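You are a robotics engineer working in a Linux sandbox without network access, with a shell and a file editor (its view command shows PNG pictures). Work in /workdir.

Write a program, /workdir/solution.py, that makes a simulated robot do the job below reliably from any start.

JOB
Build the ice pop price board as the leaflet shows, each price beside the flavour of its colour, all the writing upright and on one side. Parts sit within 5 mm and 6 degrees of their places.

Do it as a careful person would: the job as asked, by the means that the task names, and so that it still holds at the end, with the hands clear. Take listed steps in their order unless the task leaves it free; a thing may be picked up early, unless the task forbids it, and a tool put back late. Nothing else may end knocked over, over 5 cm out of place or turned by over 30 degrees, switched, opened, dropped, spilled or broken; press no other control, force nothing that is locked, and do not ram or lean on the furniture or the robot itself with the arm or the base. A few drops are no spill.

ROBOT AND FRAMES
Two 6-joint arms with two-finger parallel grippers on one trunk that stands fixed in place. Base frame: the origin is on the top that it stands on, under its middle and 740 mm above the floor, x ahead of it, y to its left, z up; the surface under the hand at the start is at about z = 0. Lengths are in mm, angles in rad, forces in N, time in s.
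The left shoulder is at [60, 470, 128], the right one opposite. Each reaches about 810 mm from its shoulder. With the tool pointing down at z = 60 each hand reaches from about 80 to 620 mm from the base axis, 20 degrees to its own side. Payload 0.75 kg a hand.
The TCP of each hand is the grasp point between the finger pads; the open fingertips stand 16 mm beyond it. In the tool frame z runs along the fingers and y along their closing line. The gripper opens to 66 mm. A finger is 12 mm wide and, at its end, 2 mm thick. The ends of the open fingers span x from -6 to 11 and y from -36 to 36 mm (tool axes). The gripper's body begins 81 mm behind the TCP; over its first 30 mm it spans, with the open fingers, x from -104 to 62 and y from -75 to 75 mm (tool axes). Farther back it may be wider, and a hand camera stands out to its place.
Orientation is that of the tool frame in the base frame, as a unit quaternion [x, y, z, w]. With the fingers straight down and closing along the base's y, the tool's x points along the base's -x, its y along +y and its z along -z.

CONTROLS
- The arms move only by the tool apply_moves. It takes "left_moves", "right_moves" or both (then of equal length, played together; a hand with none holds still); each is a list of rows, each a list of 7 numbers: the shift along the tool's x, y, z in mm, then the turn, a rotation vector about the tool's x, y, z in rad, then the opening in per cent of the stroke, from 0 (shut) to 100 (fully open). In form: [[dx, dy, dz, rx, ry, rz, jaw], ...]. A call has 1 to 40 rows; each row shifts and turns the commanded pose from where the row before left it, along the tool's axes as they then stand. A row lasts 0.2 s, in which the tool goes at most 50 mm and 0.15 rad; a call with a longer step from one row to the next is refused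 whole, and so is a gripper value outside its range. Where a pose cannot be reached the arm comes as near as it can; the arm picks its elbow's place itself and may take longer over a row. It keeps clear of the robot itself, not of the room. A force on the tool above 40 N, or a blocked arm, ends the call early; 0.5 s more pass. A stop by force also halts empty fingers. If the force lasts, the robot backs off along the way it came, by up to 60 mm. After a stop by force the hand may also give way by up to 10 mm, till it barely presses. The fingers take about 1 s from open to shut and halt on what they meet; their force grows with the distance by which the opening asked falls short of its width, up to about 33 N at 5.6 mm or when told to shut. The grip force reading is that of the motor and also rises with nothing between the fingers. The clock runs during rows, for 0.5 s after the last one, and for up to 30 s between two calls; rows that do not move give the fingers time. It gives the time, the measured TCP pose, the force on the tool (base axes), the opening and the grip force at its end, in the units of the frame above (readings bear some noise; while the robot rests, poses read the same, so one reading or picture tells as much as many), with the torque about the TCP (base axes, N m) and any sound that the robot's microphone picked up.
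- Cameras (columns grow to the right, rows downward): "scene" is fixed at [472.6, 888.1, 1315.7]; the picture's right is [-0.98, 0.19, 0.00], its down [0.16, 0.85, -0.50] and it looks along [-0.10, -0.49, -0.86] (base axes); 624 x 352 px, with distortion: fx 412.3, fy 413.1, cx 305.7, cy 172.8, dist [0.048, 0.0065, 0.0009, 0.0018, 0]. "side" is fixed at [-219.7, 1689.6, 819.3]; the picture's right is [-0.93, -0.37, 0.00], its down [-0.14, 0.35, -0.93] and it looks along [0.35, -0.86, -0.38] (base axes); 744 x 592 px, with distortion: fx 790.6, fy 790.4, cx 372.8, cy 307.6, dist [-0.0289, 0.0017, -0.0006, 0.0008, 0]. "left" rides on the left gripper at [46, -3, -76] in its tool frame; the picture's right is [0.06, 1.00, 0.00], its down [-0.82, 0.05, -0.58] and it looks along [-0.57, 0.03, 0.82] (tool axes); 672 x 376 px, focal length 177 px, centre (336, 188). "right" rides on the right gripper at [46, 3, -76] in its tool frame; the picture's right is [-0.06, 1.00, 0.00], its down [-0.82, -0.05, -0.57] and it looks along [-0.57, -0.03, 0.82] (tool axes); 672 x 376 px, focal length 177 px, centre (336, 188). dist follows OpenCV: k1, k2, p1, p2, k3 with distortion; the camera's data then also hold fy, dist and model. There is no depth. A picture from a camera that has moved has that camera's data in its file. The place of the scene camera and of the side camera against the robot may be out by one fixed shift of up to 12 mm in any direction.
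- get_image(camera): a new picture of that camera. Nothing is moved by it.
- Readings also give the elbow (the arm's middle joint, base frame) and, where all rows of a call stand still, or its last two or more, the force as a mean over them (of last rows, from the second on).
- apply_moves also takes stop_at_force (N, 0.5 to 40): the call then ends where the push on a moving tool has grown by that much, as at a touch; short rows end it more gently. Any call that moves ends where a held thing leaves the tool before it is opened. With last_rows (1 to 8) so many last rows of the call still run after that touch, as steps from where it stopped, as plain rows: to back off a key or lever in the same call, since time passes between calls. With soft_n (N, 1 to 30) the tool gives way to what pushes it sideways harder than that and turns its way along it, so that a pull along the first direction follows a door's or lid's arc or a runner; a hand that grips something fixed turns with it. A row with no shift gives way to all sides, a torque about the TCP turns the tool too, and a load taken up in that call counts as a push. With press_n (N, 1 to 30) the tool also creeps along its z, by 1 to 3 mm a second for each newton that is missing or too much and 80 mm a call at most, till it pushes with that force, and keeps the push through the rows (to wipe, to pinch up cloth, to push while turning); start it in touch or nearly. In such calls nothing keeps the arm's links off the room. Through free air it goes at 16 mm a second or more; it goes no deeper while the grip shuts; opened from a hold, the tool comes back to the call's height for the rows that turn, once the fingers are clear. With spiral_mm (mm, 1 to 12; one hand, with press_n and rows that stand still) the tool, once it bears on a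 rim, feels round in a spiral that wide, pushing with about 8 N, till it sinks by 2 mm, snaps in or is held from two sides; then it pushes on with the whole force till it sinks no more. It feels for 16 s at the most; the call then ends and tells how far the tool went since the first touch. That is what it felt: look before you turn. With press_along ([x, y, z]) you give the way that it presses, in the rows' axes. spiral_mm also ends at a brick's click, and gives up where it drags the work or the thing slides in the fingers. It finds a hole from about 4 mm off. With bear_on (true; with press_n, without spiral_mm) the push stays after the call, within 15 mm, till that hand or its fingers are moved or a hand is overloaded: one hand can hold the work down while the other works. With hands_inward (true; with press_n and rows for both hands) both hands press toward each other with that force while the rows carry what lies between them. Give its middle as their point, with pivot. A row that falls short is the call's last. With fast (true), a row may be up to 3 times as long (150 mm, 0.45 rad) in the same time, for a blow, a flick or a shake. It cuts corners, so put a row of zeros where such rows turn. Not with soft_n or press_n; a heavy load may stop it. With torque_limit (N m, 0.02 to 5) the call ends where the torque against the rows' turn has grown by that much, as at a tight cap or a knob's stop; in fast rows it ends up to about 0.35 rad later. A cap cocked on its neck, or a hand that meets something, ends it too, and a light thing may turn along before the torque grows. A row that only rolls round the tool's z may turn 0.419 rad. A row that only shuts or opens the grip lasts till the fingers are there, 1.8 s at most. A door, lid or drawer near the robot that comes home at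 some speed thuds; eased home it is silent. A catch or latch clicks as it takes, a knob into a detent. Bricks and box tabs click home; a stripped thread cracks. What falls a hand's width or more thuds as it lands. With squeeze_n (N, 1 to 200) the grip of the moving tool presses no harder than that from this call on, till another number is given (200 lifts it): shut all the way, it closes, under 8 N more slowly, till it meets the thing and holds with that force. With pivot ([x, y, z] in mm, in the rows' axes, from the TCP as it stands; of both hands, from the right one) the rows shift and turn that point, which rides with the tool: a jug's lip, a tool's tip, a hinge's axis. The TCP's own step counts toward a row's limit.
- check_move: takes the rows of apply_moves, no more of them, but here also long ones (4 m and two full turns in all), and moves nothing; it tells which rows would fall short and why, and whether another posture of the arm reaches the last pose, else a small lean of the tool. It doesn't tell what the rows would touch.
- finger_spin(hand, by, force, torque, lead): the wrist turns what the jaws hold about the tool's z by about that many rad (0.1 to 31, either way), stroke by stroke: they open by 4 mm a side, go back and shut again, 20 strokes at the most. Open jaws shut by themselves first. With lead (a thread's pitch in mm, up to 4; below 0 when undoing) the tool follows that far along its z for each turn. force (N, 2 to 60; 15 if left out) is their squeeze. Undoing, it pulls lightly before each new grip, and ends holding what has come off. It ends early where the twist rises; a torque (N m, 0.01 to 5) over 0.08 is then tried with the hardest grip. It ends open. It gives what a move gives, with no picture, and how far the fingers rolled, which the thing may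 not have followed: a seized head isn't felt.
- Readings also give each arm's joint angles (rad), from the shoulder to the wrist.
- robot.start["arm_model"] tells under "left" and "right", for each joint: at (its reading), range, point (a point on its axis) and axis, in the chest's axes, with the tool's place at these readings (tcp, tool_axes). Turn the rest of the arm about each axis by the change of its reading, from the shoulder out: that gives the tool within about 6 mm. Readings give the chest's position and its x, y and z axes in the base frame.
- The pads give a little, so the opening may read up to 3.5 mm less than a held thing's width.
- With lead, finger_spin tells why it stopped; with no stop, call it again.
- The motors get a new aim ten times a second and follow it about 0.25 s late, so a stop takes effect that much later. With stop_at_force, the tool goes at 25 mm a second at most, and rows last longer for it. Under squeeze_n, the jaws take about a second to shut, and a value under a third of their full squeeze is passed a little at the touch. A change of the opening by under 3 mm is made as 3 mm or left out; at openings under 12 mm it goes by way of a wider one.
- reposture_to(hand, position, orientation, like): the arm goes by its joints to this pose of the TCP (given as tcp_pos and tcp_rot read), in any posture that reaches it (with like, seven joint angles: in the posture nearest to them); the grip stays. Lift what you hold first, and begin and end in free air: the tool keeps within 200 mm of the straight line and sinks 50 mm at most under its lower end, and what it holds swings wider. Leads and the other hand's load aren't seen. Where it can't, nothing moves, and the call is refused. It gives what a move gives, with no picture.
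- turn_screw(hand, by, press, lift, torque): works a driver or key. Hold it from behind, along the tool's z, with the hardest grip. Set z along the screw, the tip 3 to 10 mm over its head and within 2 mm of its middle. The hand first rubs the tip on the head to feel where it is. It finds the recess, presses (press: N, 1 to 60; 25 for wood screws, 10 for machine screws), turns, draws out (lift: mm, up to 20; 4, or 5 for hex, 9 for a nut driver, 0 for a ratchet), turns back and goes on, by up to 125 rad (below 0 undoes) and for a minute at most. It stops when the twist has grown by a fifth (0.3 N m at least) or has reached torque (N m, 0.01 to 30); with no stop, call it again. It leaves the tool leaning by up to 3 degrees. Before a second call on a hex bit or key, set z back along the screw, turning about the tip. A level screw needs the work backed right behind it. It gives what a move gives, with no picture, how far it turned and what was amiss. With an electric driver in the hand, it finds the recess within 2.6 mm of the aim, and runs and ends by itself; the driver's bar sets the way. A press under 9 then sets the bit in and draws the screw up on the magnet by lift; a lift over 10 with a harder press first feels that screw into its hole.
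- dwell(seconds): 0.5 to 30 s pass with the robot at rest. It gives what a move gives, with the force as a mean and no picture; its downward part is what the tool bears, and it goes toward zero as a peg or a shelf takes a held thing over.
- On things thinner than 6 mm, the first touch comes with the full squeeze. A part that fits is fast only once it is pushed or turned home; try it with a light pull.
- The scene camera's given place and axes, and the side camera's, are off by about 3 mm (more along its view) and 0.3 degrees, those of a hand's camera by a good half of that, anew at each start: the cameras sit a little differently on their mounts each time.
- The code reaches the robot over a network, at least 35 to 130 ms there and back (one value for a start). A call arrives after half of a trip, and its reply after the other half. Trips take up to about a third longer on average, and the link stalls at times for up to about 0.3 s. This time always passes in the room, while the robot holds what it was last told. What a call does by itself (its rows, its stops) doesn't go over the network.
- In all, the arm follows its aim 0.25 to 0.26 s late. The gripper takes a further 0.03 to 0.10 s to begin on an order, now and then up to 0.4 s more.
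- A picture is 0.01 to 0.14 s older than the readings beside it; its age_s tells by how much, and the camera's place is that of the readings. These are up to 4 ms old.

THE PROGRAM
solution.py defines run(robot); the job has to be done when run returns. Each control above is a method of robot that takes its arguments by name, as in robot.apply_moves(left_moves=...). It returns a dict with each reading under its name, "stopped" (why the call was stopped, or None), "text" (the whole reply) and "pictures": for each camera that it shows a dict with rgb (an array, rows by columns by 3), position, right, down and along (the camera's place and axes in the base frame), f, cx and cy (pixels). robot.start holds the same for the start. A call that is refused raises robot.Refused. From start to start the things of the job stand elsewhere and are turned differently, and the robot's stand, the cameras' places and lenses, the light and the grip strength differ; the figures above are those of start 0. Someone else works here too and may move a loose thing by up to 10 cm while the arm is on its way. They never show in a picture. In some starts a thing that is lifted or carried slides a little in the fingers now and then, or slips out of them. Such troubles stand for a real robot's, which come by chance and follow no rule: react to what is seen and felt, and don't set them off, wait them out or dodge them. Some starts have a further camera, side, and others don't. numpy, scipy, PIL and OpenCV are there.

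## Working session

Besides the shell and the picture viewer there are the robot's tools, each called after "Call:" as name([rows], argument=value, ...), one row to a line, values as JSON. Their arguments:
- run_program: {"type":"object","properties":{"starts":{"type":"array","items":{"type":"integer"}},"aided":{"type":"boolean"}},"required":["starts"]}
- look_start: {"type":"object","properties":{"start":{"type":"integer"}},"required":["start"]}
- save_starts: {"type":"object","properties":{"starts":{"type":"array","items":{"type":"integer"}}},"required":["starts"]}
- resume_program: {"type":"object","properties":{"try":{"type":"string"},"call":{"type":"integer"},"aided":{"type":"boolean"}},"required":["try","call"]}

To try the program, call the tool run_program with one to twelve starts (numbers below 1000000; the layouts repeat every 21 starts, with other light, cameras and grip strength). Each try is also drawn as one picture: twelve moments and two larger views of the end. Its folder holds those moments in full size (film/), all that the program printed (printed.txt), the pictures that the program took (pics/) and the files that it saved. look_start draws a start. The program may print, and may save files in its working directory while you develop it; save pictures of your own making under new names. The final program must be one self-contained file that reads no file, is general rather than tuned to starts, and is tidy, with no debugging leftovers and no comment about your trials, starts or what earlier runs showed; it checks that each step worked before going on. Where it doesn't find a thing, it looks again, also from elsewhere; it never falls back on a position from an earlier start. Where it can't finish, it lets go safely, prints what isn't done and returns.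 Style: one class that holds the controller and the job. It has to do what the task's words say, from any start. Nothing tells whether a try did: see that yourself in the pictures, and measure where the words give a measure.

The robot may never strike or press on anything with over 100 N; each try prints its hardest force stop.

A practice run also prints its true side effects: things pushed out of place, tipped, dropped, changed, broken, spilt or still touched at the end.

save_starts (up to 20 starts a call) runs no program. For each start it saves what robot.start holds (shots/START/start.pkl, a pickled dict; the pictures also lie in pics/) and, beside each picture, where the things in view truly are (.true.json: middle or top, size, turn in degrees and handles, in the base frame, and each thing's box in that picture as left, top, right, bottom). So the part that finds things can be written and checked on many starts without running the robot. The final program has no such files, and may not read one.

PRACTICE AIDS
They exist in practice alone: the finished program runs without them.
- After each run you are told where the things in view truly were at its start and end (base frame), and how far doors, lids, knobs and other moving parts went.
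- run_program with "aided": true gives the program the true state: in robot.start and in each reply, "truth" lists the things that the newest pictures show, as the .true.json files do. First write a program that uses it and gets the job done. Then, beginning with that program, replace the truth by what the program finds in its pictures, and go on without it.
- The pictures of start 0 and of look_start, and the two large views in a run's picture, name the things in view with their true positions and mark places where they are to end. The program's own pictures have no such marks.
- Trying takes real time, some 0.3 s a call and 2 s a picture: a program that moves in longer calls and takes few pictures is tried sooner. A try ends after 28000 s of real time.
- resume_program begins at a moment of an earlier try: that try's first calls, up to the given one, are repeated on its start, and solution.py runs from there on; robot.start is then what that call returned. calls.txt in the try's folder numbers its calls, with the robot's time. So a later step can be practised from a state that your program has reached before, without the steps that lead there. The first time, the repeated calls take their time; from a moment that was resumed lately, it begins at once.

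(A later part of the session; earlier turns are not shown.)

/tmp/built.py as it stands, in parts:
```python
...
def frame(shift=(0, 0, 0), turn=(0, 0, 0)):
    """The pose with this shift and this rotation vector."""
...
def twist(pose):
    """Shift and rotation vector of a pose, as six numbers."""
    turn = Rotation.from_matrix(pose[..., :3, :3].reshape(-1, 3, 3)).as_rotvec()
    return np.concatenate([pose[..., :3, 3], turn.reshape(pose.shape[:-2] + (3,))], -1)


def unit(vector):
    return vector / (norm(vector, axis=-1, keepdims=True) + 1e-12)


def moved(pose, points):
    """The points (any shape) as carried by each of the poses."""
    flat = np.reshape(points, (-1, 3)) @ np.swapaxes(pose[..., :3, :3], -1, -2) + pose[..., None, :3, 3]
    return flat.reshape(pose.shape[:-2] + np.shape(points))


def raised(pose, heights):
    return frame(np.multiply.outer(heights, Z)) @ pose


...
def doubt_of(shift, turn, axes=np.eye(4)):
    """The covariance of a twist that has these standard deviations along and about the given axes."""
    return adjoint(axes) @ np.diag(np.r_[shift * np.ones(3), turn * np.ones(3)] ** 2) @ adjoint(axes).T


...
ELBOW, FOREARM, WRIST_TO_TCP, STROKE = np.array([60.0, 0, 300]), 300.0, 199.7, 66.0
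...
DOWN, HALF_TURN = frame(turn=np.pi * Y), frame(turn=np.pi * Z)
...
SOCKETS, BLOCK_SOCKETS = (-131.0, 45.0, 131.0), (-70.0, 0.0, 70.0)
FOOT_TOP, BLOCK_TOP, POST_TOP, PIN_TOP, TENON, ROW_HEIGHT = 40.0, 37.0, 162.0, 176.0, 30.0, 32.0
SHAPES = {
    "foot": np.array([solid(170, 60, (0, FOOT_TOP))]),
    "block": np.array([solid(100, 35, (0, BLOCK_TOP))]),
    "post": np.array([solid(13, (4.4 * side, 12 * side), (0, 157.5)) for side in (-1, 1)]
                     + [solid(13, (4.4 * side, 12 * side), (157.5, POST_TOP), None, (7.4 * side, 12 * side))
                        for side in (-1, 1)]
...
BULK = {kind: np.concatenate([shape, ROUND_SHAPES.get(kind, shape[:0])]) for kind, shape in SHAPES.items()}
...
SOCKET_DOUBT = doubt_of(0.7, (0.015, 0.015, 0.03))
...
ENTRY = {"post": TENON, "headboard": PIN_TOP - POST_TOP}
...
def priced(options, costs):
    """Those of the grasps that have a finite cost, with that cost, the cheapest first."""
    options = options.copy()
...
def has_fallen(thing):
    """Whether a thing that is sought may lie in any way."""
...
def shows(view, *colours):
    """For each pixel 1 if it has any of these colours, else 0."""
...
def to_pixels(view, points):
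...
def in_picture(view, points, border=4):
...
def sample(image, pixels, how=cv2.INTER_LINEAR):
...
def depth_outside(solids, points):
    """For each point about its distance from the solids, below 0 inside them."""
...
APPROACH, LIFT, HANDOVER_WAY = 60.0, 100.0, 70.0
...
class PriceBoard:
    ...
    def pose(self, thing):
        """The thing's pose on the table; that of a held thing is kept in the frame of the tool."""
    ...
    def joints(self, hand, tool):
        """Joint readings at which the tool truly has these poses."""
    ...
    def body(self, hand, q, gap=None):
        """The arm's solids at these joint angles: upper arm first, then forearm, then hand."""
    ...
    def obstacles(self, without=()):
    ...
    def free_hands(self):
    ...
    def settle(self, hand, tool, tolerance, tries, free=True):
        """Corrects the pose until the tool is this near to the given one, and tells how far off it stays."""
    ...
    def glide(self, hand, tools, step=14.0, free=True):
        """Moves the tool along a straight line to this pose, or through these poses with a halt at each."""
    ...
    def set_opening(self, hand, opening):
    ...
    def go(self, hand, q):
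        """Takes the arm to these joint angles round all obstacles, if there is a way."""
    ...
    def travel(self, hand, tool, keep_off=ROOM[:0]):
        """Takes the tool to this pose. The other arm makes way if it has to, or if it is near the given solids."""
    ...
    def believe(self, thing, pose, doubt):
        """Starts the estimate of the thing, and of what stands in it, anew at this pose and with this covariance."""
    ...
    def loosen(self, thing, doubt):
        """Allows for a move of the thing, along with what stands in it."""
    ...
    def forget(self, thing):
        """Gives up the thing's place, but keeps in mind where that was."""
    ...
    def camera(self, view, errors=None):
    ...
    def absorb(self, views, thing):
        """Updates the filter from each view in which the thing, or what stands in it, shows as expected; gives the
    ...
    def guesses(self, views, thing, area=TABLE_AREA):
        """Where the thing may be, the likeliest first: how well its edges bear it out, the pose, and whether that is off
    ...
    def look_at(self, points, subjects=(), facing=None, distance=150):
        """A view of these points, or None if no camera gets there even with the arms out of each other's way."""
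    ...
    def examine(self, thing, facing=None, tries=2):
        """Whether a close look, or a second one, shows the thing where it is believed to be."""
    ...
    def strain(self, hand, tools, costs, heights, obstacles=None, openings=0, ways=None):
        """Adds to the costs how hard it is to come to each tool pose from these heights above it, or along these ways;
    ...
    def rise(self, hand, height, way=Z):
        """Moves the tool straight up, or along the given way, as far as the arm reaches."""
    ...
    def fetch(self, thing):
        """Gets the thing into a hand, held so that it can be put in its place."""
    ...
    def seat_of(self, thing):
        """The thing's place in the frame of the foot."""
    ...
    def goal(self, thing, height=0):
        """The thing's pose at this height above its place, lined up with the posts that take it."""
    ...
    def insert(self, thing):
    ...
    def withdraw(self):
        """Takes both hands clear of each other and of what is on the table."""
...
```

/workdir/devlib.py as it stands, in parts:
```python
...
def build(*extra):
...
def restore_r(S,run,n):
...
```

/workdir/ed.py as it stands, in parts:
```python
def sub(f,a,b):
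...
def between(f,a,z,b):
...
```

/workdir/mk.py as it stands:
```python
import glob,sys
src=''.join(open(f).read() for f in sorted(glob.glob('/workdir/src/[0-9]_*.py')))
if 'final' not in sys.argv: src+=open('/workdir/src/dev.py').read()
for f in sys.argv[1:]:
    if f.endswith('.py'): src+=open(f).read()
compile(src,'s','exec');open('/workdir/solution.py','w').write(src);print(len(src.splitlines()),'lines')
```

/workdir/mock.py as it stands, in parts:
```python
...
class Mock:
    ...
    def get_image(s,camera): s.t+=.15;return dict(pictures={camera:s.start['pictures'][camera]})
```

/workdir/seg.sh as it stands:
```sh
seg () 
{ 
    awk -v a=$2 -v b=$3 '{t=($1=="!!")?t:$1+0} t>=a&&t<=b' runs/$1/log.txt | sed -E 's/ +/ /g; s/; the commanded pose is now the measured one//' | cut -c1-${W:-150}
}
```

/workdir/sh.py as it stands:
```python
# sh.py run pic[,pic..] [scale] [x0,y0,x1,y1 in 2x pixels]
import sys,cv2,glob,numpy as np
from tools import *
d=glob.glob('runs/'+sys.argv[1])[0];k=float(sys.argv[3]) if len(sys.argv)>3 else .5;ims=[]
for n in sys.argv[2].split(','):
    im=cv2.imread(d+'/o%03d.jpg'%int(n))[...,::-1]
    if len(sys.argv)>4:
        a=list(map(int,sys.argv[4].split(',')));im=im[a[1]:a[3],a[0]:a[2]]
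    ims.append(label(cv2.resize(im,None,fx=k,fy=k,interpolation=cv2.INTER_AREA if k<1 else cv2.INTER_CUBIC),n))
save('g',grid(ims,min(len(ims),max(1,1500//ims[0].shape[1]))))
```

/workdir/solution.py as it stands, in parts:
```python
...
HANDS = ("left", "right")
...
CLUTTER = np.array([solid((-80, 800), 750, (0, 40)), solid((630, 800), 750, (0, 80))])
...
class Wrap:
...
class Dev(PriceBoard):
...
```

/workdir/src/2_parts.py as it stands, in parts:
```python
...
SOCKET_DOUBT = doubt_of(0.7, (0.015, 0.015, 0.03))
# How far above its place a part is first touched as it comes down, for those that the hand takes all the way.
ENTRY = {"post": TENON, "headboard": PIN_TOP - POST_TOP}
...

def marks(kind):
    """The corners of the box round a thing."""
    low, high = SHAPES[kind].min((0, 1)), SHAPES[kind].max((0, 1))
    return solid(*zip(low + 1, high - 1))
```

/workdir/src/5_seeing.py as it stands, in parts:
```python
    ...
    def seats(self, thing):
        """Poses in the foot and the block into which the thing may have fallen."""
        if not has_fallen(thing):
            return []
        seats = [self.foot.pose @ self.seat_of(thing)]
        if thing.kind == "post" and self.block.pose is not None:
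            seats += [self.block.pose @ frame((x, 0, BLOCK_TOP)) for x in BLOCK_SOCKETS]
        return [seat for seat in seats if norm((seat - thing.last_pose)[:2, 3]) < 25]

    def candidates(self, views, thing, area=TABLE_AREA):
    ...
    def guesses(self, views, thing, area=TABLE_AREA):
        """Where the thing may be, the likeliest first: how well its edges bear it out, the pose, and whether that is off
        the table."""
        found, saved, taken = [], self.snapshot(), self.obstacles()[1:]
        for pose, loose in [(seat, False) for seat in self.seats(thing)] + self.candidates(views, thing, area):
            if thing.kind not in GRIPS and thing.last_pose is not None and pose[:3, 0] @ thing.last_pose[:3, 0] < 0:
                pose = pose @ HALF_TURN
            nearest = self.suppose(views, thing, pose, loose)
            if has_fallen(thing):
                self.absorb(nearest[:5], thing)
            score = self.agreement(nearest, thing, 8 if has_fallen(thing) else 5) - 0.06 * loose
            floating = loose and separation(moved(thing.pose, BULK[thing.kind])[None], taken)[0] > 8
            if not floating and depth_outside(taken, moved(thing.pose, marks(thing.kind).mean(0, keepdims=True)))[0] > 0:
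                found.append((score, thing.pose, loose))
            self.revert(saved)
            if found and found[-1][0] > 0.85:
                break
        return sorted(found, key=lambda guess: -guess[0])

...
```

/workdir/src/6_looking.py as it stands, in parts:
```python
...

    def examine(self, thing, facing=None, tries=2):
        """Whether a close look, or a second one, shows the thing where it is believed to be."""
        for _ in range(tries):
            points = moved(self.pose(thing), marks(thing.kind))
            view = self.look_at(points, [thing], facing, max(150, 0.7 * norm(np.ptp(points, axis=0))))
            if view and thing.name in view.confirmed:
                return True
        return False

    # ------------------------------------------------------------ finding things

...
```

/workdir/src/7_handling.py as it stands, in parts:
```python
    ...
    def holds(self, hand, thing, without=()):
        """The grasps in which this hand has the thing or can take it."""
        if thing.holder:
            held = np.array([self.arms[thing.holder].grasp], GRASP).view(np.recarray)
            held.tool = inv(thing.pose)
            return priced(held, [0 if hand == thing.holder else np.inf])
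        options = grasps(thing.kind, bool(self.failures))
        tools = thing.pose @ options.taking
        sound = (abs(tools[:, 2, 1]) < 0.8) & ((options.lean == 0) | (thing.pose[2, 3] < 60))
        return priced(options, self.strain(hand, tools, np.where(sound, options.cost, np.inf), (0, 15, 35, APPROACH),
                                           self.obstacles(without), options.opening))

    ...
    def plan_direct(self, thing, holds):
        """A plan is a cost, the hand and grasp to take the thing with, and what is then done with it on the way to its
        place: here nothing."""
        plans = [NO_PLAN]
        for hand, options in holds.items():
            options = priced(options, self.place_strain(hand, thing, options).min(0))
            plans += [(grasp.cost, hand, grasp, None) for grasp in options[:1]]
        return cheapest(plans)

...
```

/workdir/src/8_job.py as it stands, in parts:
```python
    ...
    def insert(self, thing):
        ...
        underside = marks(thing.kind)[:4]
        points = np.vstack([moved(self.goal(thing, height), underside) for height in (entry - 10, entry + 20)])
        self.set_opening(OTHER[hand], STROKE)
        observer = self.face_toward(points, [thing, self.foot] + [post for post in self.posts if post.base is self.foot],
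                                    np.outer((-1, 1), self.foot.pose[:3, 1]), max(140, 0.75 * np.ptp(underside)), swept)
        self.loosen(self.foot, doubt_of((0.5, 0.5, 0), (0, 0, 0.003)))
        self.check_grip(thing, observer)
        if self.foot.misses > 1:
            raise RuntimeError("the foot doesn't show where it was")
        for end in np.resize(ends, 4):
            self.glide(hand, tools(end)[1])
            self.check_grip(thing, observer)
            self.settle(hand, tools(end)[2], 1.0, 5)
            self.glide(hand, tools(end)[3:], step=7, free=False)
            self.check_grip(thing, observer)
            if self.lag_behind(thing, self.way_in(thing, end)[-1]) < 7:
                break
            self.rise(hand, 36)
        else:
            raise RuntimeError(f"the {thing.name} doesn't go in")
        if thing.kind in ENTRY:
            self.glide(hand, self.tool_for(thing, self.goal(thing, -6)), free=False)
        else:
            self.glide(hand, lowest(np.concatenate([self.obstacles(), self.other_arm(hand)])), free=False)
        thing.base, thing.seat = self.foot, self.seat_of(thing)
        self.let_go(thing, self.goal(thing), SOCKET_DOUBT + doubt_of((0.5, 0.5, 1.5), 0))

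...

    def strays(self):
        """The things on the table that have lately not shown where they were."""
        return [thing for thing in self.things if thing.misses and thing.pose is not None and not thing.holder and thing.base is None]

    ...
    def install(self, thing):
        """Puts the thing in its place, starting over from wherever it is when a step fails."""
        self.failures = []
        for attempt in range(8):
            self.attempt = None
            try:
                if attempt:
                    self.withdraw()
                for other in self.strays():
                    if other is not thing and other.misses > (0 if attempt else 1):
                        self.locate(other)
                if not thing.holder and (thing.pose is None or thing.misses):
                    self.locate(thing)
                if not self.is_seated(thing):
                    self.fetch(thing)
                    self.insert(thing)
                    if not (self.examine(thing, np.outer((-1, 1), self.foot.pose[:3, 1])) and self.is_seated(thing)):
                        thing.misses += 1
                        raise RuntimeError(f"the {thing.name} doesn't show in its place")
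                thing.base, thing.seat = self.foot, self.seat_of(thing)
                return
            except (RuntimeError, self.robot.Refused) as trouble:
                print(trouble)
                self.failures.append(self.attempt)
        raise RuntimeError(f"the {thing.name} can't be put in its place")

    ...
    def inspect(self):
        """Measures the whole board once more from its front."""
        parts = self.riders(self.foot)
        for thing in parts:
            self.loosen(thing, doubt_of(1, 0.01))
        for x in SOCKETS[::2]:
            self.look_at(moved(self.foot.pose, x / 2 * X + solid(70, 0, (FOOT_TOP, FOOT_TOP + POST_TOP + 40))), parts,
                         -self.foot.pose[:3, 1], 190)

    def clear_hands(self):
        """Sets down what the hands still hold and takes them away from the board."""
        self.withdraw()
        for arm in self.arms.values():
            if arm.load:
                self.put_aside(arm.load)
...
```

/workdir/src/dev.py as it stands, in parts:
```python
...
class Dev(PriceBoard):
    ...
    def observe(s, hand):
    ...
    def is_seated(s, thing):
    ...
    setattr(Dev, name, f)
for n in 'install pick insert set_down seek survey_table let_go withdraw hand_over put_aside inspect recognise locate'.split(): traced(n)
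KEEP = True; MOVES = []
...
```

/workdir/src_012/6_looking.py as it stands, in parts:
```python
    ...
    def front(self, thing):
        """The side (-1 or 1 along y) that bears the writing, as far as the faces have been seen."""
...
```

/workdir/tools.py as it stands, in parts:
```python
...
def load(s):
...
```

```bash
cd /workdir && cp -r src src_021 && cat ed.py && cat > /tmp/e.py <<'E'
import sys;sys.path.insert(0,'/workdir')
from ed import *
between(6,'    def examine(self','    # ------------------------------------------------------------ finding things','''    def examine(self, thing):
        """Whether a close look, or a second one, shows the thing where it is believed to be. What stands in the foot is
        looked at from the front or the back."""
        for _ in range(2):
            grooved, points = self.is_grooved(thing), moved(self.pose(thing), marks(thing.kind))
            facing = np.outer((-1, 1), self.foot.pose[:3, 1]) if grooved or thing.base is self.foot else None
            view = self.look_at(points, [thing], facing, max(150, 0.7 * norm(np.ptp(points, axis=0))))
            if view and (self.shows_face(view, thing) if grooved else thing.name in view.confirmed):
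                return True
        return False

    def shows_face(self, view, thing):
        """Whether the view bears out a slat or tile between its posts, by its edges or by its colour all along its foot.
        A view from above never does, as it doesn't show a tilt."""
        relative = inv(self.camera(view)) @ thing.pose
        frontal = unit(inv(relative)[:3, 3] - ROW_HEIGHT / 2 * Z)[1]
        length, depth, _ = SHAPES[thing.kind][0].max(0) * (1, np.sign(frontal), 1)
        strip = moved(relative, np.linspace((4 - length, depth, 4), (length - 4, depth, 4), 30))
        filled = in_picture(view, strip) & (sample(shows(view, thing.colour), to_pixels(view, strip)[None])[0] > 0.5)
        return abs(frontal) > 0.4 and (thing.name in view.confirmed or (thing.base is self.foot and filled.mean() > 0.85))

''')
sub(5,'''        """Poses in the foot and the block into which the thing may have fallen."""
        if not has_fallen(thing):
            return []
        seats = [self.foot.pose @ self.seat_of(thing)]
        if thing.kind == "post" and self.block.pose is not None:
            seats += [self.block.pose @ frame((x, 0, BLOCK_TOP)) for x in BLOCK_SOCKETS]
        return [seat for seat in seats if norm((seat - thing.last_pose)[:2, 3]) < 25]
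''','''        """Poses in the foot and the block into which the thing may have fallen, each with whether it is askew."""
        if not has_fallen(thing):
            return []
        place = self.foot.pose @ self.seat_of(thing)
        seats = [(place, False)]
        if thing.kind == "post" and self.block.pose is not None:
            seats += [(self.block.pose @ frame((x, 0, BLOCK_TOP)), False) for x in BLOCK_SOCKETS]
        for tilt in np.radians((-60, -45, -30, -15, 15, 30, 45, 60)) if thing.kind == "tile" else ():
            askew = frame(turn=tilt * Y) @ frame(-ROW_HEIGHT / 2 * Z)
            seats.append((place @ raised(askew, -moved(askew, SHAPES["tile"])[..., 2].min()), True))
        return [seat for seat in seats if norm((seat[0] - thing.last_pose)[:2, 3]) < 30]
''')
sub(5,"[(seat, False) for seat in self.seats(thing)] + self.candidates","self.seats(thing) + self.candidates")
sub(8,'''    def strays(self):''','''    def is_grooved(self, thing):
        """Whether the thing is a slat or tile that is down between its posts, at whatever height and tilt."""
        if thing.kind not in ("slat", "tile") or thing.holder or thing.pose is None or self.foot.pose is None:
            return False
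        place, middle = self.foot.pose @ self.seat_of(thing), moved(thing.pose, ROW_HEIGHT / 2 * Z)
        return (abs(place[:3, 1] @ thing.pose[:3, 1]) > 0.95 and norm(middle[:2] - place[:2, 3]) < 15
                and place[2, 3] < middle[2] < FOOT_TOP + POST_TOP - 8)

    def push_home(self, thing):
        """Presses the high end of a slat or tile that is stuck between its posts down with the shut fingers. Tells
        whether a hand could get there."""
        place = self.goal(thing)
        stuck = inv(place) @ thing.pose
        tilt, middle = np.arctan(stuck[2, 0] / stuck[0, 0]), ROW_HEIGHT / 2 * Z
        reach = SHAPES[thing.kind][0, :, 0].max() - 14
        tips = [moved(frame(middle + share * (moved(stuck, middle) - middle), -share * tilt * Y), middle + (np.sign(tilt) * reach, 0, gap))
                for share, gap in ((1, 10), (1, 0), (0.5, 0), (0, 2))]
        heading, lean, roll = self.random.uniform((-0.5, -1.4, -np.pi), (0.5, 1.4, np.pi), (1500, 3)).T[..., None]
        turns = frame(turn=heading * Z) @ frame(turn=lean * X) @ DOWN @ frame(-11 * Z, roll * Z)
        tools = place @ frame(np.clip(tips, (-reach, -3, 0), (reach, 3, PIN_TOP)))[:, None] @ turns
        costs = {hand: abs(abs(lean[:, 0]) - 0.9) for hand in self.free_hands()}
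        for hand, stage in product(costs, tools[::-1]):
            costs[hand] = self.strain(hand, stage, costs[hand], (0, APPROACH), self.obstacles([thing]), 0, -stage[:, :3, 2])
        hand = min(costs, key=lambda hand: costs[hand].min())
        if np.isinf(costs[hand].min()):
            return False
        tools = tools[:, costs[hand].argmin()]
        self.attempt = hand, tools[-1]
        self.set_opening(hand, 0)
        self.travel(hand, tools[0] @ frame(-APPROACH * Z), keep_off=np.concatenate(self.body(hand, self.joints(hand, tools))))
        self.observe(hand)
        self.glide(hand, tools[0] @ frame(-25 * Z))
        self.settle(hand, tools[0] @ frame(-25 * Z), 2, 3)
        self.glide(hand, tools, step=5, free=False)
        thing.base, thing.seat = self.foot, self.seat_of(thing)
        self.believe(thing, place, DROPPED_DOUBT)
        self.rise(hand, APPROACH, -tools[0, :3, 2])
        self.set_opening(hand, STROKE)
        return True

    def strays(self):''')
sub(8,"SOCKET_DOUBT + doubt_of((0.5, 0.5, 1.5), 0))","DROPPED_DOUBT)")
sub(2,"# How far above its place a part is first","DROPPED_DOUBT = SOCKET_DOUBT + doubt_of((0.5, 0.5, 1.5), 0)\n# How far above its place a part is first")
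sub(8,'''                    self.fetch(thing)
                    self.insert(thing)
                    if not (self.examine(thing, np.outer((-1, 1), self.foot.pose[:3, 1])) and self.is_seated(thing)):
''','''                    if not (self.is_grooved(thing) and self.push_home(thing)):
                        self.fetch(thing)
                        self.insert(thing)
                    if not (self.examine(thing) and self.is_seated(thing)):
''')
sub(8,'''            raise RuntimeError("the foot doesn't show where it was")
''','''            raise RuntimeError("the foot doesn't show where it was")
        if hangs_by_tips(thing) and not self.failures:
            raise RuntimeError(f"the {thing.name} has slid to the fingertips")
''')
sub(2,'''def marks(kind):''','''def hangs_by_tips(thing):
    """Whether a slat or tile is held so near its edge that it may tumble when it is let go."""
    return bool(thing.holder) and thing.kind not in ENTRY and depth_outside(BULK[thing.kind], inv(thing.pose)[None, :3, 3])[0] > 8


def marks(kind):''')
sub(7,"return priced(held, [0 if hand == thing.holder else np.inf])","return priced(held, [0 if hand == thing.holder else np.inf])")
sub(7,'''            plans += [(grasp.cost, hand, grasp, None) for grasp in options[:1]]''','''            plans += [(grasp.cost + 25 * hangs_by_tips(thing), hand, grasp, None) for grasp in options[:1]]''')
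sub(8,'''                         -self.foot.pose[:3, 1], 190)
''','''                         -self.foot.pose[:3, 1], 190)
        for thing in parts:
            if not self.is_seated(thing):
                self.believe(thing, self.foot.pose @ thing.seat, doubt_of(2, 0.03))
                if not self.examine(thing):
                    self.forget(thing)
''')
sub(8,"Measures the whole board once more from its front.","Measures the whole board once more from its front, and from nearby what then seems out of place.")
E
python /tmp/e.py && grep -n "examine(" src/*.py && sed -i "s/hand_over put_aside inspect/hand_over push_home put_aside inspect/" src/dev.py && python mk.py && cat mock.py
```

```text
def sub(f,a,b):
    f='/workdir/src/'+[n for n in __import__('os').listdir('/workdir/src') if n.startswith(str(f)+'_')][0]
    s=open(f).read();assert s.count(a)==1,(f,a,s.count(a));open(f,'w').write(s.replace(a,b))
def between(f,a,z,b):
    f='/workdir/src/'+[n for n in __import__('os').listdir('/workdir/src') if n.startswith(str(f)+'_')][0]
    s=open(f).read();assert s.count(a)==1,(f,a,s.count(a));i=s.index(a);j=s.index(z,i) if z else len(s);open(f,'w').write(s[:i]+b+s[j:])
src/6_looking.py:69:    def examine(self, thing):
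src/6_looking.py:142:            if self.examine(thing):
src/6_looking.py:179:            if self.examine(thing):
src/6_looking.py:183:            if thing.pose is not None and self.examine(thing):
src/8_job.py:176:                    if not (self.examine(thing) and self.is_seated(thing)):
src/8_job.py:233:                if not self.examine(thing):
2050 lines
"""Kinematic stand-in for the robot: no pictures, dead band in the joints."""
import pickle, numpy as np
class Mock:
    class Refused(Exception): pass
    def __init__(s, S, start=0):
        s.S=S; s.start=pickle.load(open(f'/workdir/shots/{start}/start.pkl','rb'));s.t=0;s.calls=0
        s.q={h:np.delete(s.start[h+'_joint angles'],2)*S.JOINT_SIGNS[h] for h in S.HANDS};s.cmd={h:S.link_poses(h,s.q[h])[2] for h in S.HANDS};s.gap={h:66. for h in S.HANDS}
    def reply(s):
        r=dict(stopped=None,time=s.t,heard=None)
        for h in s.q:
            r[h+'_joint angles']=np.insert(s.q[h]*s.S.JOINT_SIGNS[h],2,0);r[h+'_tcp_pos']=s.S.link_poses(h,s.q[h])[2][:3,3];r[h+'_finger_gap']=s.gap[h]
        return r
    def reposture_to(s,**k): return s.reply()
    def apply_moves(s,**k):
        S=s.S;s.calls+=1
        for h in S.HANDS:
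            for row in k.get(h+'_moves',[]):
                assert np.linalg.norm(row[:3])<=50 and np.linalg.norm(row[3:6])<=.15,row
                s.cmd[h]=s.cmd[h]@S.from_twist(np.array(row[:6]));a=S.joint_angles(h,s.cmd[h]);d=np.array([6,9,8,7,2,7])/1000
                s.q[h]=np.clip(s.q[h],a-d,a+d);s.t+=.2;s.gap[h]=row[6]*.66
        s.t+=.6
        return s.reply()
    def get_image(s,camera): s.t+=.15;return dict(pictures={camera:s.start['pictures'][camera]})
```

```bash
cd /workdir && cat > mkres.py <<'E'
"""mkres.py RUN N 'code' : solution.py that starts from the state saved before picture N"""
import sys,pickle,base64,zlib,subprocess,glob
st=pickle.load(open(f'runs/{sys.argv[1]}/s%03d.pkl'%int(sys.argv[2]),'rb'))['state']
blob=base64.b64encode(zlib.compress(pickle.dumps(st))).decode()
open('/tmp/x_res.py','w').write('''
import base64, zlib
def run(robot):
    w = Wrap(robot); w.start = dict(robot.start); w.start['pictures'] = {h: robot.get_image(camera=h)['pictures'][h] for h in HANDS}
    b = Dev(w); st = pickle.loads(zlib.decompress(base64.b64decode("%s")))
    b.clutter = CLUTTER; b.covariance = st['cov'].astype(float) + 1e-9 * np.eye(len(st['cov']))
    T = lambda i: None if i is None else b.things[i]
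    for t, x in zip(b.things, st['things']): vars(t).update(x); t.base = T(x['base'])
    for h, a in b.arms.items(): vars(a).update(st['arms'][h]); a.load = T(st['arms'][h]['load'])
    b.posts = [T(i) for i in st['posts']]; by = {t.name: t for t in b.things}
    try:
        %s
    except Exception: print(traceback.format_exc()[-900:])
'''%(blob,sys.argv[3].replace('\n','\n        ')))
subprocess.run(['python','mk.py','/tmp/x_res.py'])
E
python mkres.py 021_start57 135 "by['brown tile'].misses = 1; b.install(by['brown tile']); b.inspect(); b.park_all()"; ls -la solution.py; sed -n 364,368p runs/021_start57/calls.txt | cut -c1-200
```

```text
2063 lines
-rw-r--r-- 1 agent agent 427230 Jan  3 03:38 solution.py
364 645.5 s apply_moves
365 647.3 s apply_moves
366 650.3 s apply_moves
367 650.4 s get_image
368 657.3 s apply_moves
```

Call:
resume_program(try="021_start57", call=366)

```text
start 57: the program ran to its end; ended at 880 s after 91 calls; force stops 0; side effects: none; picture: runs/022_start57/film.png
truly, at the start (base frame, mm): price board foot middle [333.0, -141.0, 20.0], turned 101.0 degrees; grooved post middle [513.0, 32.0, 110.0], turned -93.0 degrees; grooved post middle [510.0, -38.0, 110.0], turned -93.0 degrees; grooved post middle [507.0, -108.0, 110.0], turned -93.0 degrees; coconut slat middle [360.0, 240.0, 16.0], turned -90.0 degrees; white price tile middle [101.0, -279.0, 16.0], turned -27.0 degrees; strawberry slat middle [488.0, 236.0, 16.0], turned 129.0 degrees; pink price tile middle [174.0, 11.0, 16.0], turned -112.0 degrees; mango slat middle [308.0, 153.0, 16.0], turned -83.0 degrees; yellow price tile middle [100.0, -157.0, 16.0], turned 93.0 degrees; chocolate slat middle [433.0, 117.0, 16.0], turned 1.0 degrees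; brown price tile middle [481.0, -206.0, 16.0], turned -5.0 degrees; lime slat middle [210.0, 345.0, 16.0], turned 175.0 degrees; green price tile middle [410.0, -535.0, 16.0], turned -47.0 degrees; headboard middle [497.0, -421.0, 39.0], turned 169.0 degrees; post block middle [510.0, -38.0, 19.0], turned -93.0 degrees
truly, at the end (base frame, mm): price board foot middle [333.0, -140.0, 20.0], turned 100.0 degrees; grooved post middle [309.0, -11.0, 113.0], turned -79.0 degrees; grooved post middle [325.0, -96.0, 113.0], turned -79.0 degrees; grooved post middle [357.0, -271.0, 113.0], turned -80.0 degrees; coconut slat middle [360.0, 240.0, 16.0], turned -90.0 degrees; white price tile middle [101.0, -279.0, 16.0], turned -27.0 degrees; strawberry slat middle [499.0, 296.0, 16.0], turned 130.0 degrees; pink price tile middle [174.0, 11.0, 16.0], turned -112.0 degrees; mango slat middle [308.0, 153.0, 16.0], turned -83.0 degrees; yellow price tile middle [100.0, -157.0, 16.0], turned 93.0 degrees; chocolate slat middle [341.0, -184.0, 88.0], turned 100.0 degrees; brown price tile middle [317.0, -54.0, 88.0], turned 100.0 degrees; lime slat middle [341.0, -183.0, 56.0], turned 100.0 degrees; green price tile middle [318.0, -53.0, 56.0], turned 101.0 degrees; headboard middle [497.0, -421.0, 39.0], turned 169.0 degrees
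the brown tile doesn't show in its place
```

```bash
cd /workdir && . ./seg.sh; W=170; seg 022_start57 0 2000
```

```text
 0 c0 INSTALL brown tile
 0 c0 LOCATE brown tile
 655 c2 pic 1 left ok 5 bad p3:0.45/43/2 bt:0.39/34/2
 659 c4 pic 2 right ok 6 bad p3:0.51/37/4 bt:0.48/35/3
 659 c4 LOCATE foot
 664 c6 pic 3 right ok 5 bad p3:0.48/35/5 bt:0.39/21/3
 666 c7 mv l 4 z 143 miss 1.6 -1.5 -0.3 | 0.3 F 0 -0 2
 666 c8 pic 4 left ok 6 bad p3:0.04/26/0 bt:0.34/33/1
 668 c9 mv l 6 z 157 miss 0.3 -0.5 -0.6 | 0.2 F 0 4 -0
 668 c10 pic 5 left ok 7 bad p3:0.36/24/0 bt:0.32/26/0
 668 c10 SEEK brown tile
 673 c13 pic 6 right ok 4 bad p3:0.53/65/12 gt:0.00/6/0
 681 c15 pic 7 left ok 8 bad
 687 c17 pic 8 left ok 6 bad
 689 c18 mv r 3 z 288 miss -2.4 -0.0 -1.2 | 0.4 F 2 3 2
 689 c19 pic 9 right ok 4 bad gt:0.00/15/0
 689 c19 RECOGNISE brown tile 
 689 c19 guess brown tile 0.59~(313 -53 107) 0.59~(313 -51 113) 0.44~(306 -59 114)
 702 c23 guess brown tile 0.66~(313 -55 107) 0.66~(313 -55 107) 0.63~(313 -54 108)
 713 c26 pic 12 right ok 7 bad p3:0.48/50/4 bs:0.57/29/0
 713 c26 FOUND brown tile 313.6 -55.2 107.6 x -0.14 0.68 0.72 z 0.13 -0.71 0.69
 713 c26 SEAT brown tile 11.7 -0.6 24.2 | -0.3 -46.0 0.6
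 713 c26 PUSH_HOME brown tile
 717 c28 mv r 4 z 171 miss 1.1 0.5 1.6 | 0.6 F -0 3 -0
 717 c29 pic 13 right ok 7 bad p3:0.55/29/2
 719 c30 mv r 3 z 152 miss -0.0 0.7 -1.0 | 0.3 F -1 -3 0
 723 c31 mv r 18 z 136 miss -15.5 -16.7 25.0 | 5.0 F -8 -28 23
 725 c32 mv r 5 z 163 miss 0.3 -0.8 -0.8 | 0.3 F 1 4 -1
 730 c35 pic 14 right ok 5 bad p2:0.21/42/3 p3:0.49/30/4 bt:0.22/20/3
 732 c36 mv r 5 z 109 miss -0.1 0.2 -2.3 | 0.3 F 0 4 -1
 732 c37 pic 15 right ok 6 bad p2:0.25/39/4 p3:0.38/38/2 bs:0.22/17/0
 732 c37 SEAT brown tile -0.1 -0.3 4.7 | 0.2 -0.9 -0.3
 732 c37 WITHDRAW
 732 c37 LOCATE brown tile
 739 c39 pic 16 left ok 4 bad foot:0.57/26/2 p2:0.31/41/2 p3:0.03/20/0 bt:0.49/24/0
 741 c40 mv r 5 z 150 miss 0.4 1.0 1.0 | 0.6 F -1 -4 0
 741 c41 pic 17 right ok 5 bad p2:0.24/40/0 p3:0.59/13/4 bt:0.47/32/1
 741 c41 LOCATE foot
 748 c43 pic 18 right ok 6 bad
 754 c45 pic 19 right ok 5 bad p2:0.24/43/1 p3:0.18/23/2 bt:0.56/20/1
 756 c46 mv r 3 z 115 miss 0.5 0.5 -1.6 | 0.3 F -1 1 -2
 756 c47 pic 20 right ok 4 bad p2:0.27/41/5 bs:0.59/16/1 p3:0.42/28/3 bt:0.50/20/1
 756 c47 SEEK brown tile
 763 c49 pic 21 left ok 6 bad gt:0.42/17/1 p3:0.50/54/1 bs:0.29/10/0
 765 c50 mv l 7 z 217 miss 1.4 0.5 1.1 | 0.3 F -2 2 -2
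 765 c51 pic 22 left ok 6 bad p3:0.53/65/2 bs:0.55/14/1
 774 c53 pic 23 left ok 6 bad
 777 c54 mv l 8 z 239 miss 0.6 2.1 2.1 | 0.1 F -1 3 -1
 777 c55 pic 24 left ok 6 bad gt:0.22/9/0 p3:0.56/55/1
 777 c55 RECOGNISE brown tile 
 777 c55 guess brown tile 0.47~(313 -55 105) 0.46~(309 -59 96) 0.44~(313 -60 100)
 790 c59 guess brown tile 0.54~(312 -59 102) 0.51~(313 -55 112) 0.45~(313 -60 100)
 795 c61 pic 27 left ok 4 bad
 799 c62 mv r 11 z 243 miss -3.1 0.6 -1.2 | 0.7 F 1 0 1
 799 c63 pic 28 right ok 6 bad gt:0.38/9/0 bs:0.54/32/1
 802 c65 pic 29 right ok 5 bad gt:0.00/6/0
 808 c67 pic 30 right ok 6 bad
 808 c67 RECOGNISE brown tile 
 808 c67 guess brown tile 0.60~(312 -56 104) 0.47~(312 -60 100) 0.43~(342 -18 90)
 822 c71 guess brown tile 0.64~(313 -54 106) 0.44~(313 -55 110) 0.43~(327 -43 107)
 836 c73 pic 33 right ok 6 bad p3:0.30/42/2 bs:0.44/19/4
 836 c73 FOUND brown tile 313.6 -54.8 107.1 x -0.13 0.76 0.64 z 0.10 -0.63 0.77
 836 c73 SEAT brown tile 10.8 -0.6 22.5 | -0.7 -39.9 -0.8
 836 c73 PUSH_HOME brown tile
 846 c76 pic 34 right ok 6 bad p3:0.27/24/1 bs:0.57/30/1
 848 c77 mv r 3 z 147 miss -0.9 0.4 -1.9 | 0.5 F -0 -2 1
 849 c78 mv r 1 z 149 miss 0.1 -0.2 -0.1 | 0.3 F -1 1 -1
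 853 c79 mv r 16 z 117 miss 2.0 -1.4 6.8 | 1.1 F -0 -3 5
 855 c80 mv r 5 z 137 miss -0.2 -0.2 -0.4 | 0.3 F 0 3 -2
 859 c82 mv r 10 z 109 miss 0.5 1.6 -0.9 | 0.4 F -1 -4 -1
 859 c83 pic 35 right ok 8 bad
 859 c83 SEAT brown tile -0.6 -0.2 0.2 | -0.0 -0.7 -0.2
 859 c83 INSPECT
 868 c85 pic 36 right ok 5 bad bt:0.54/14/0
 870 c86 mv r 6 z 134 miss 0.5 0.5 -0.5 | 0.1 F -5 -2 -1
 870 c87 pic 37 right ok 8 bad
 870 c87 SEAT post 1 -0.6 0.1 1.2 | -0.4 -0.9 -0.4
 870 c87 SEAT post 2 0.1 -0.1 0.1 | 0.1 0.0 0.1
 870 c87 SEAT post 3 0.8 0.4 1.0 | 0.0 -0.0 0.9
 870 c87 SEAT green slat -0.8 0.1 -0.8 | -0.8 0.1 -0.2
 870 c87 SEAT brown slat -2.5 -0.4 -0.3 | -1.0 0.0 -0.4
 870 c87 SEAT green tile 0.4 -0.9 -0.5 | -0.9 -0.1 -0.1
 870 c87 SEAT brown tile -0.5 -0.5 -0.1 | 0.1 -0.4 -0.4
```

```bash
cd /workdir && export OMP_NUM_THREADS=1 OPENBLAS_NUM_THREADS=1 && ls runs/022_start57/r*.pkl && cat > jm.py <<'E'
from devlib import *
S=build()
for n in (9,24,30):
  for lo in (0,1):
    b,views,t,area=restore_r(S,'022_start57',n)
    if lo:
        for p in b.posts: b.loosen(p,S.doubt_of(0,(0,.025,0)));b.absorb(views,p)
    g=b.guesses(views,t,area)
    print(n,lo,[np.degrees(S.twist(S.inv(b.foot.pose)@p.pose@(S.HALF_TURN if p.pose[:3,0]@b.foot.pose[:3,0]<0 else np.eye(4)))[4]).round(1) for p in b.posts],['%.2f %.0f'%(c,np.degrees(np.arcsin(P[2,0]))) for c,P,l in g[:4]])
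E
python jm.py; python sh.py 022_start57 12,13,14,15,33,34 0.5
```

```text
runs/022_start57/r009.pkl
runs/022_start57/r024.pkl
runs/022_start57/r030.pkl
9 0 [np.float64(-0.2), np.float64(-0.2), np.float64(-0.1)] ['0.60 48', '0.59 59', '0.44 -9', '0.43 12']
9 1 [np.float64(-0.4), np.float64(0.4), np.float64(1.7)] ['0.64 45', '0.52 53', '0.50 -57', '0.43 -27']
24 0 [np.float64(-0.2), np.float64(-0.2), np.float64(-0.1)] ['0.46 -21', '0.45 36', '0.41 -0', '0.39 15']
24 1 [np.float64(0.0), np.float64(-1.7), np.float64(1.7)] ['0.56 36', '0.50 -13', '0.48 -30', '0.47 38']
30 0 [np.float64(-0.2), np.float64(-0.2), np.float64(-0.1)] ['0.63 40', '0.48 36', '0.43 35', '0.41 35']
30 1 [np.float64(-0.0), np.float64(-1.7), np.float64(1.7)] ['0.65 40', '0.57 43', '0.54 36', '0.51 15']
```

View /workdir/v/g.png

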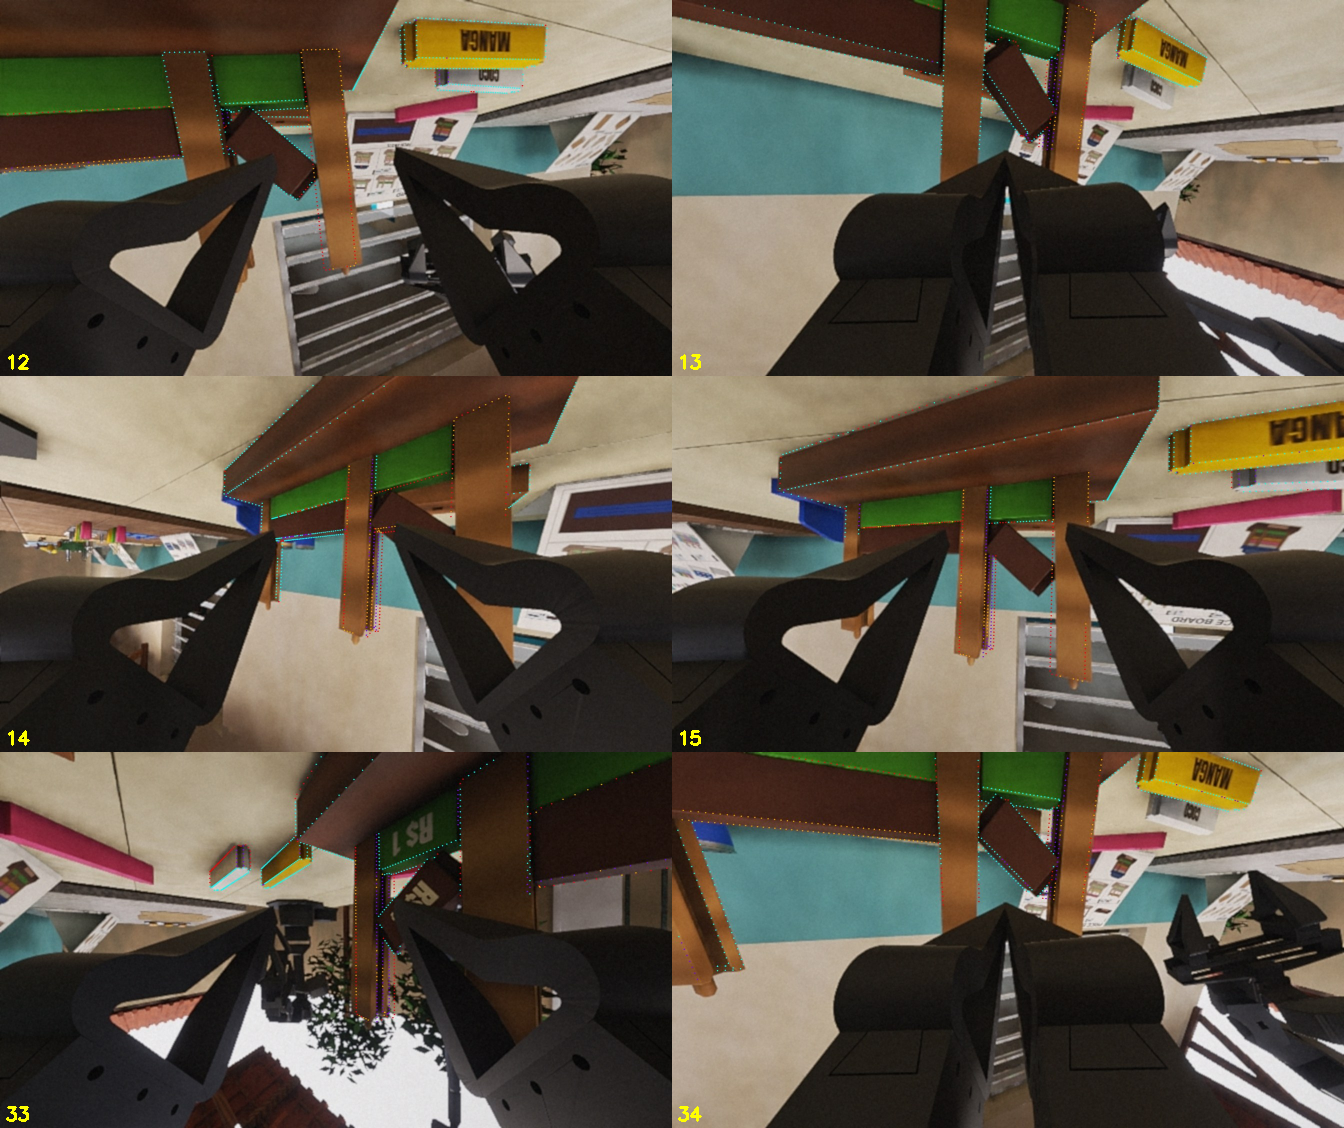

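```bash
cd /workdir && cat > /tmp/e.py <<'E'
import sys;sys.path.insert(0,'/workdir')
from ed import *
sub(8,'''        reach = SHAPES[thing.kind][0, :, 0].max() - 14
        tips = [moved(frame(middle + share * (moved(stuck, middle) - middle), -share * tilt * Y), middle + (np.sign(tilt) * reach, 0, gap))
                for share, gap in ((1, 10), (1, 0), (0.5, 0), (0, 2))]
''','''        length = SHAPES[thing.kind][0, :, 0].max()
        tips = [moved(frame(middle + share * (moved(stuck, middle) - middle), -share * tilt * Y),
                      middle + (np.sign(tilt) * (length - 7), 0, gap)) for share, gap in ((1, 10), (1, 0), (0.5, 0), (0, 2))]
''')
sub(8,"np.clip(tips, (-reach, -3, 0), (reach, 3, PIN_TOP))","np.clip(tips, (14 - length, -3, 0), (length - 14, 3, PIN_TOP))")
sub(8,'''        self.believe(thing, place, DROPPED_DOUBT)
''','''        self.believe(thing, self.foot.pose @ thing.seat, DROPPED_DOUBT)
        self.loosen_posts()
''')
sub(8,'''    def push_home(self, thing):''','''    def loosen_posts(self):
        """Allows for the posts in the foot to have been pressed apart, or to have come upright again."""
        for post in self.posts:
            if post.base is self.foot and post.pose is not None:
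                self.loosen(post, doubt_of(0, 0.025 * Y))

    def push_home(self, thing):''')
sub(8,'''                if attempt:
                    self.withdraw()
''','''                if attempt:
                    self.withdraw()
                    self.loosen_posts()
''')
E
python /tmp/e.py; python mkres.py 021_start57 135 "by['brown tile'].misses = 1; b.loosen_posts(); b.install(by['brown tile']); b.inspect(); b.park_all()"
```

```text
2071 lines
```

Call:
resume_program(try="021_start57", call=366)

```text
start 57: the program ran to its end; ended at 744 s after 42 calls; force stops 0; side effects: none; picture: runs/023_start57/film.png
truly, at the start (base frame, mm): price board foot middle [333.0, -141.0, 20.0], turned 101.0 degrees; grooved post middle [513.0, 32.0, 110.0], turned -93.0 degrees; grooved post middle [510.0, -38.0, 110.0], turned -93.0 degrees; grooved post middle [507.0, -108.0, 110.0], turned -93.0 degrees; coconut slat middle [360.0, 240.0, 16.0], turned -90.0 degrees; white price tile middle [101.0, -279.0, 16.0], turned -27.0 degrees; strawberry slat middle [488.0, 236.0, 16.0], turned 129.0 degrees; pink price tile middle [174.0, 11.0, 16.0], turned -112.0 degrees; mango slat middle [308.0, 153.0, 16.0], turned -83.0 degrees; yellow price tile middle [100.0, -157.0, 16.0], turned 93.0 degrees; chocolate slat middle [433.0, 117.0, 16.0], turned 1.0 degrees; brown price tile middle [481.0, -206.0, 16.0], turned -5.0 degrees; lime slat middle [210.0, 345.0, 16.0], turned 175.0 degrees; green price tile middle [410.0, -535.0, 16.0], turned -47.0 degrees; headboard middle [497.0, -421.0, 39.0], turned 169.0 degrees; post block middle [510.0, -38.0, 19.0], turned -93.0 degrees
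truly, at the end (base frame, mm): price board foot middle [333.0, -141.0, 20.0], turned 101.0 degrees; grooved post middle [309.0, -12.0, 113.0], turned -79.0 degrees; grooved post middle [325.0, -97.0, 113.0], turned -80.0 degrees; grooved post middle [357.0, -271.0, 113.0], turned -79.0 degrees; coconut slat middle [360.0, 240.0, 16.0], turned -90.0 degrees; white price tile middle [101.0, -279.0, 16.0], turned -27.0 degrees; strawberry slat middle [499.0, 296.0, 16.0], turned 130.0 degrees; pink price tile middle [174.0, 11.0, 16.0], turned -112.0 degrees; mango slat middle [308.0, 153.0, 16.0], turned -83.0 degrees; yellow price tile middle [100.0, -157.0, 16.0], turned 93.0 degrees; chocolate slat middle [341.0, -185.0, 88.0], turned 100.0 degrees; brown price tile middle [317.0, -56.0, 88.0], turned 101.0 degrees; lime slat middle [341.0, -184.0, 56.0], turned 100.0 degrees; green price tile middle [317.0, -55.0, 56.0], turned 100.0 degrees; headboard middle [497.0, -421.0, 39.0], turned 169.0 degrees
```

```bash
cd /workdir && . ./seg.sh; W=170; seg 023_start57 0 2000 | grep -v 'SEAT [^b]'
```

```text
 0 c0 INSTALL brown tile
 0 c0 LOCATE brown tile
 655 c2 pic 1 left ok 6 bad bt:0.33/34/2
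 657 c3 mv l 4 z 98 miss 0.6 -0.1 0.3 | 0.2 F -0 5 -0
 657 c4 pic 2 left ok 7 bad bt:0.21/27/1
 657 c4 LOCATE foot
 660 c5 mv r 11 z 213 miss -2.1 2.4 0.5 | 0.5 F -0 -0 1
 660 c6 pic 3 right ok 7 bad
 662 c7 mv l 3 z 102 miss 0.2 -0.6 -3.5 | 0.7 F -0 -4 -0
 662 c8 pic 4 left ok 6 bad bt:0.46/30/3
 665 c9 mv l 5 z 130 miss 0.5 -1.3 2.2 | 0.5 F 1 -1 1
 665 c10 pic 5 left ok 9 bad bt:0.33/35/2
 665 c10 SEEK brown tile
 674 c13 pic 6 left ok 7 bad p2:0.60/18/0
 676 c14 mv l 5 z 216 miss 1.1 -0.0 0.7 | 0.3 F -5 4 -2
 676 c15 pic 7 left ok 7 bad foot:0.57/38/1 gt:0.55/9/0
 678 c16 mv l 8 z 251 miss -0.7 0.0 -1.5 | 0.5 F 3 -4 2
 678 c17 pic 8 left ok 8 bad
 686 c19 pic 9 right ok 6 bad
 686 c19 RECOGNISE brown tile 
 686 c19 guess brown tile 0.76~(312 -54 108) 0.55~(314 -57 106) 0.52~(312 -59 103)
 696 c23 guess brown tile 0.75~(315 -55 107) 0.72~(315 -55 107) 0.52~(314 -53 107)
 706 c25 pic 12 right ok 8 bad
 706 c25 FOUND brown tile 314.0 -55.1 107.9 x -0.13 0.68 0.72 z 0.12 -0.71 0.70
 706 c25 SEAT brown tile 11.7 -1.1 24.5 | -1.0 -45.9 -0.0
 706 c25 PUSH_HOME brown tile
 712 c28 pic 13 right ok 8 bad
 713 c29 mv r 3 z 156 miss -0.8 -0.3 -1.3 | 0.3 F -2 -3 1
 718 c30 mv r 19 z 118 miss 1.0 -2.0 6.9 | 0.8 F -0 -1 6
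 720 c31 mv r 5 z 145 miss 0.8 -0.9 1.0 | 0.2 F 1 2 -2
 725 c34 pic 14 left ok 8 bad
 725 c34 SEAT brown tile -1.1 -1.1 0.2 | -0.4 -0.3 -1.4
 725 c34 INSPECT
 732 c36 pic 15 right ok 8 bad
 734 c37 mv l 5 z 165 miss 0.6 -0.3 -4.6 | 0.7 F -0 0 -2
 734 c38 pic 16 left ok 7 bad
 734 c38 SEAT brown slat -1.9 0.1 -0.5 | -0.7 0.0 -0.0
 734 c38 SEAT brown tile 0.3 -2.2 1.1 | -0.5 -0.9 -2.2
```

```bash
cd /workdir && grep -A4 'INSERT brown tile' runs/021_start57/log.txt | sed -E 's/ +/ /g' | cut -c1-150
```

```text
 617 c344 INSERT brown tile
 631 c348 pic 127 left ok 6 bad bt:0.24/41/1 HELD 0.24/41 d -2.0 0.3 -1.8 | 0.0 0.8 0.1
 631 c349 pic 128 right ok 5 bad bt:0.47/85/13 HELD 0.47/85 d 1.1 -0.5 -3.8 | 0.9 0.7 0.3
 631 c350 pic 129 left ok 6 bad bt:0.36/39/1 HELD 0.36/39 d -3.0 -0.1 -2.8 | -0.1 -0.8 -0.0
 631 c351 pic 130 right ok 5 bad p3:0.31/9/0 HELD 0.74/69 d 3.3 -0.1 -16.8 | 0.3 -7.9 0.9
```

```bash
cd /workdir && python mkres.py 021_start57 127 "b.install(by['brown tile']); b.park_all()"
```

```text
2071 lines
```

Call:
resume_program(try="021_start57", call=347)

```text
start 57: the program ran to its end; ended at 728 s after 51 calls; force stops 0; side effects: none; picture: runs/024_start57/film.png
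truly, at the start (base frame, mm): price board foot middle [333.0, -141.0, 20.0], turned 101.0 degrees; grooved post middle [513.0, 32.0, 110.0], turned -93.0 degrees; grooved post middle [510.0, -38.0, 110.0], turned -93.0 degrees; grooved post middle [507.0, -108.0, 110.0], turned -93.0 degrees; coconut slat middle [360.0, 240.0, 16.0], turned -90.0 degrees; white price tile middle [101.0, -279.0, 16.0], turned -27.0 degrees; strawberry slat middle [488.0, 236.0, 16.0], turned 129.0 degrees; pink price tile middle [174.0, 11.0, 16.0], turned -112.0 degrees; mango slat middle [308.0, 153.0, 16.0], turned -83.0 degrees; yellow price tile middle [100.0, -157.0, 16.0], turned 93.0 degrees; chocolate slat middle [433.0, 117.0, 16.0], turned 1.0 degrees; brown price tile middle [481.0, -206.0, 16.0], turned -5.0 degrees; lime slat middle [210.0, 345.0, 16.0], turned 175.0 degrees; green price tile middle [410.0, -535.0, 16.0], turned -47.0 degrees; headboard middle [497.0, -421.0, 39.0], turned 169.0 degrees; post block middle [510.0, -38.0, 19.0], turned -93.0 degrees
truly, at the end (base frame, mm): price board foot middle [333.0, -141.0, 20.0], turned 101.0 degrees; grooved post middle [309.0, -12.0, 113.0], turned -80.0 degrees; grooved post middle [325.0, -97.0, 113.0], turned -79.0 degrees; grooved post middle [357.0, -270.0, 113.0], turned -79.0 degrees; coconut slat middle [360.0, 240.0, 16.0], turned -90.0 degrees; white price tile middle [101.0, -279.0, 16.0], turned -27.0 degrees; strawberry slat middle [499.0, 296.0, 16.0], turned 130.0 degrees; pink price tile middle [174.0, 11.0, 16.0], turned -112.0 degrees; mango slat middle [308.0, 153.0, 16.0], turned -83.0 degrees; yellow price tile middle [100.0, -157.0, 16.0], turned 93.0 degrees; chocolate slat middle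 [341.0, -184.0, 88.0], turned 100.0 degrees; brown price tile middle [316.0, -55.0, 88.0], turned 101.0 degrees; lime slat middle [341.0, -184.0, 56.0], turned 100.0 degrees; green price tile middle [317.0, -54.0, 56.0], turned 101.0 degrees; headboard middle [497.0, -421.0, 39.0], turned 169.0 degrees
the brown tile has slid to the fingertips
```

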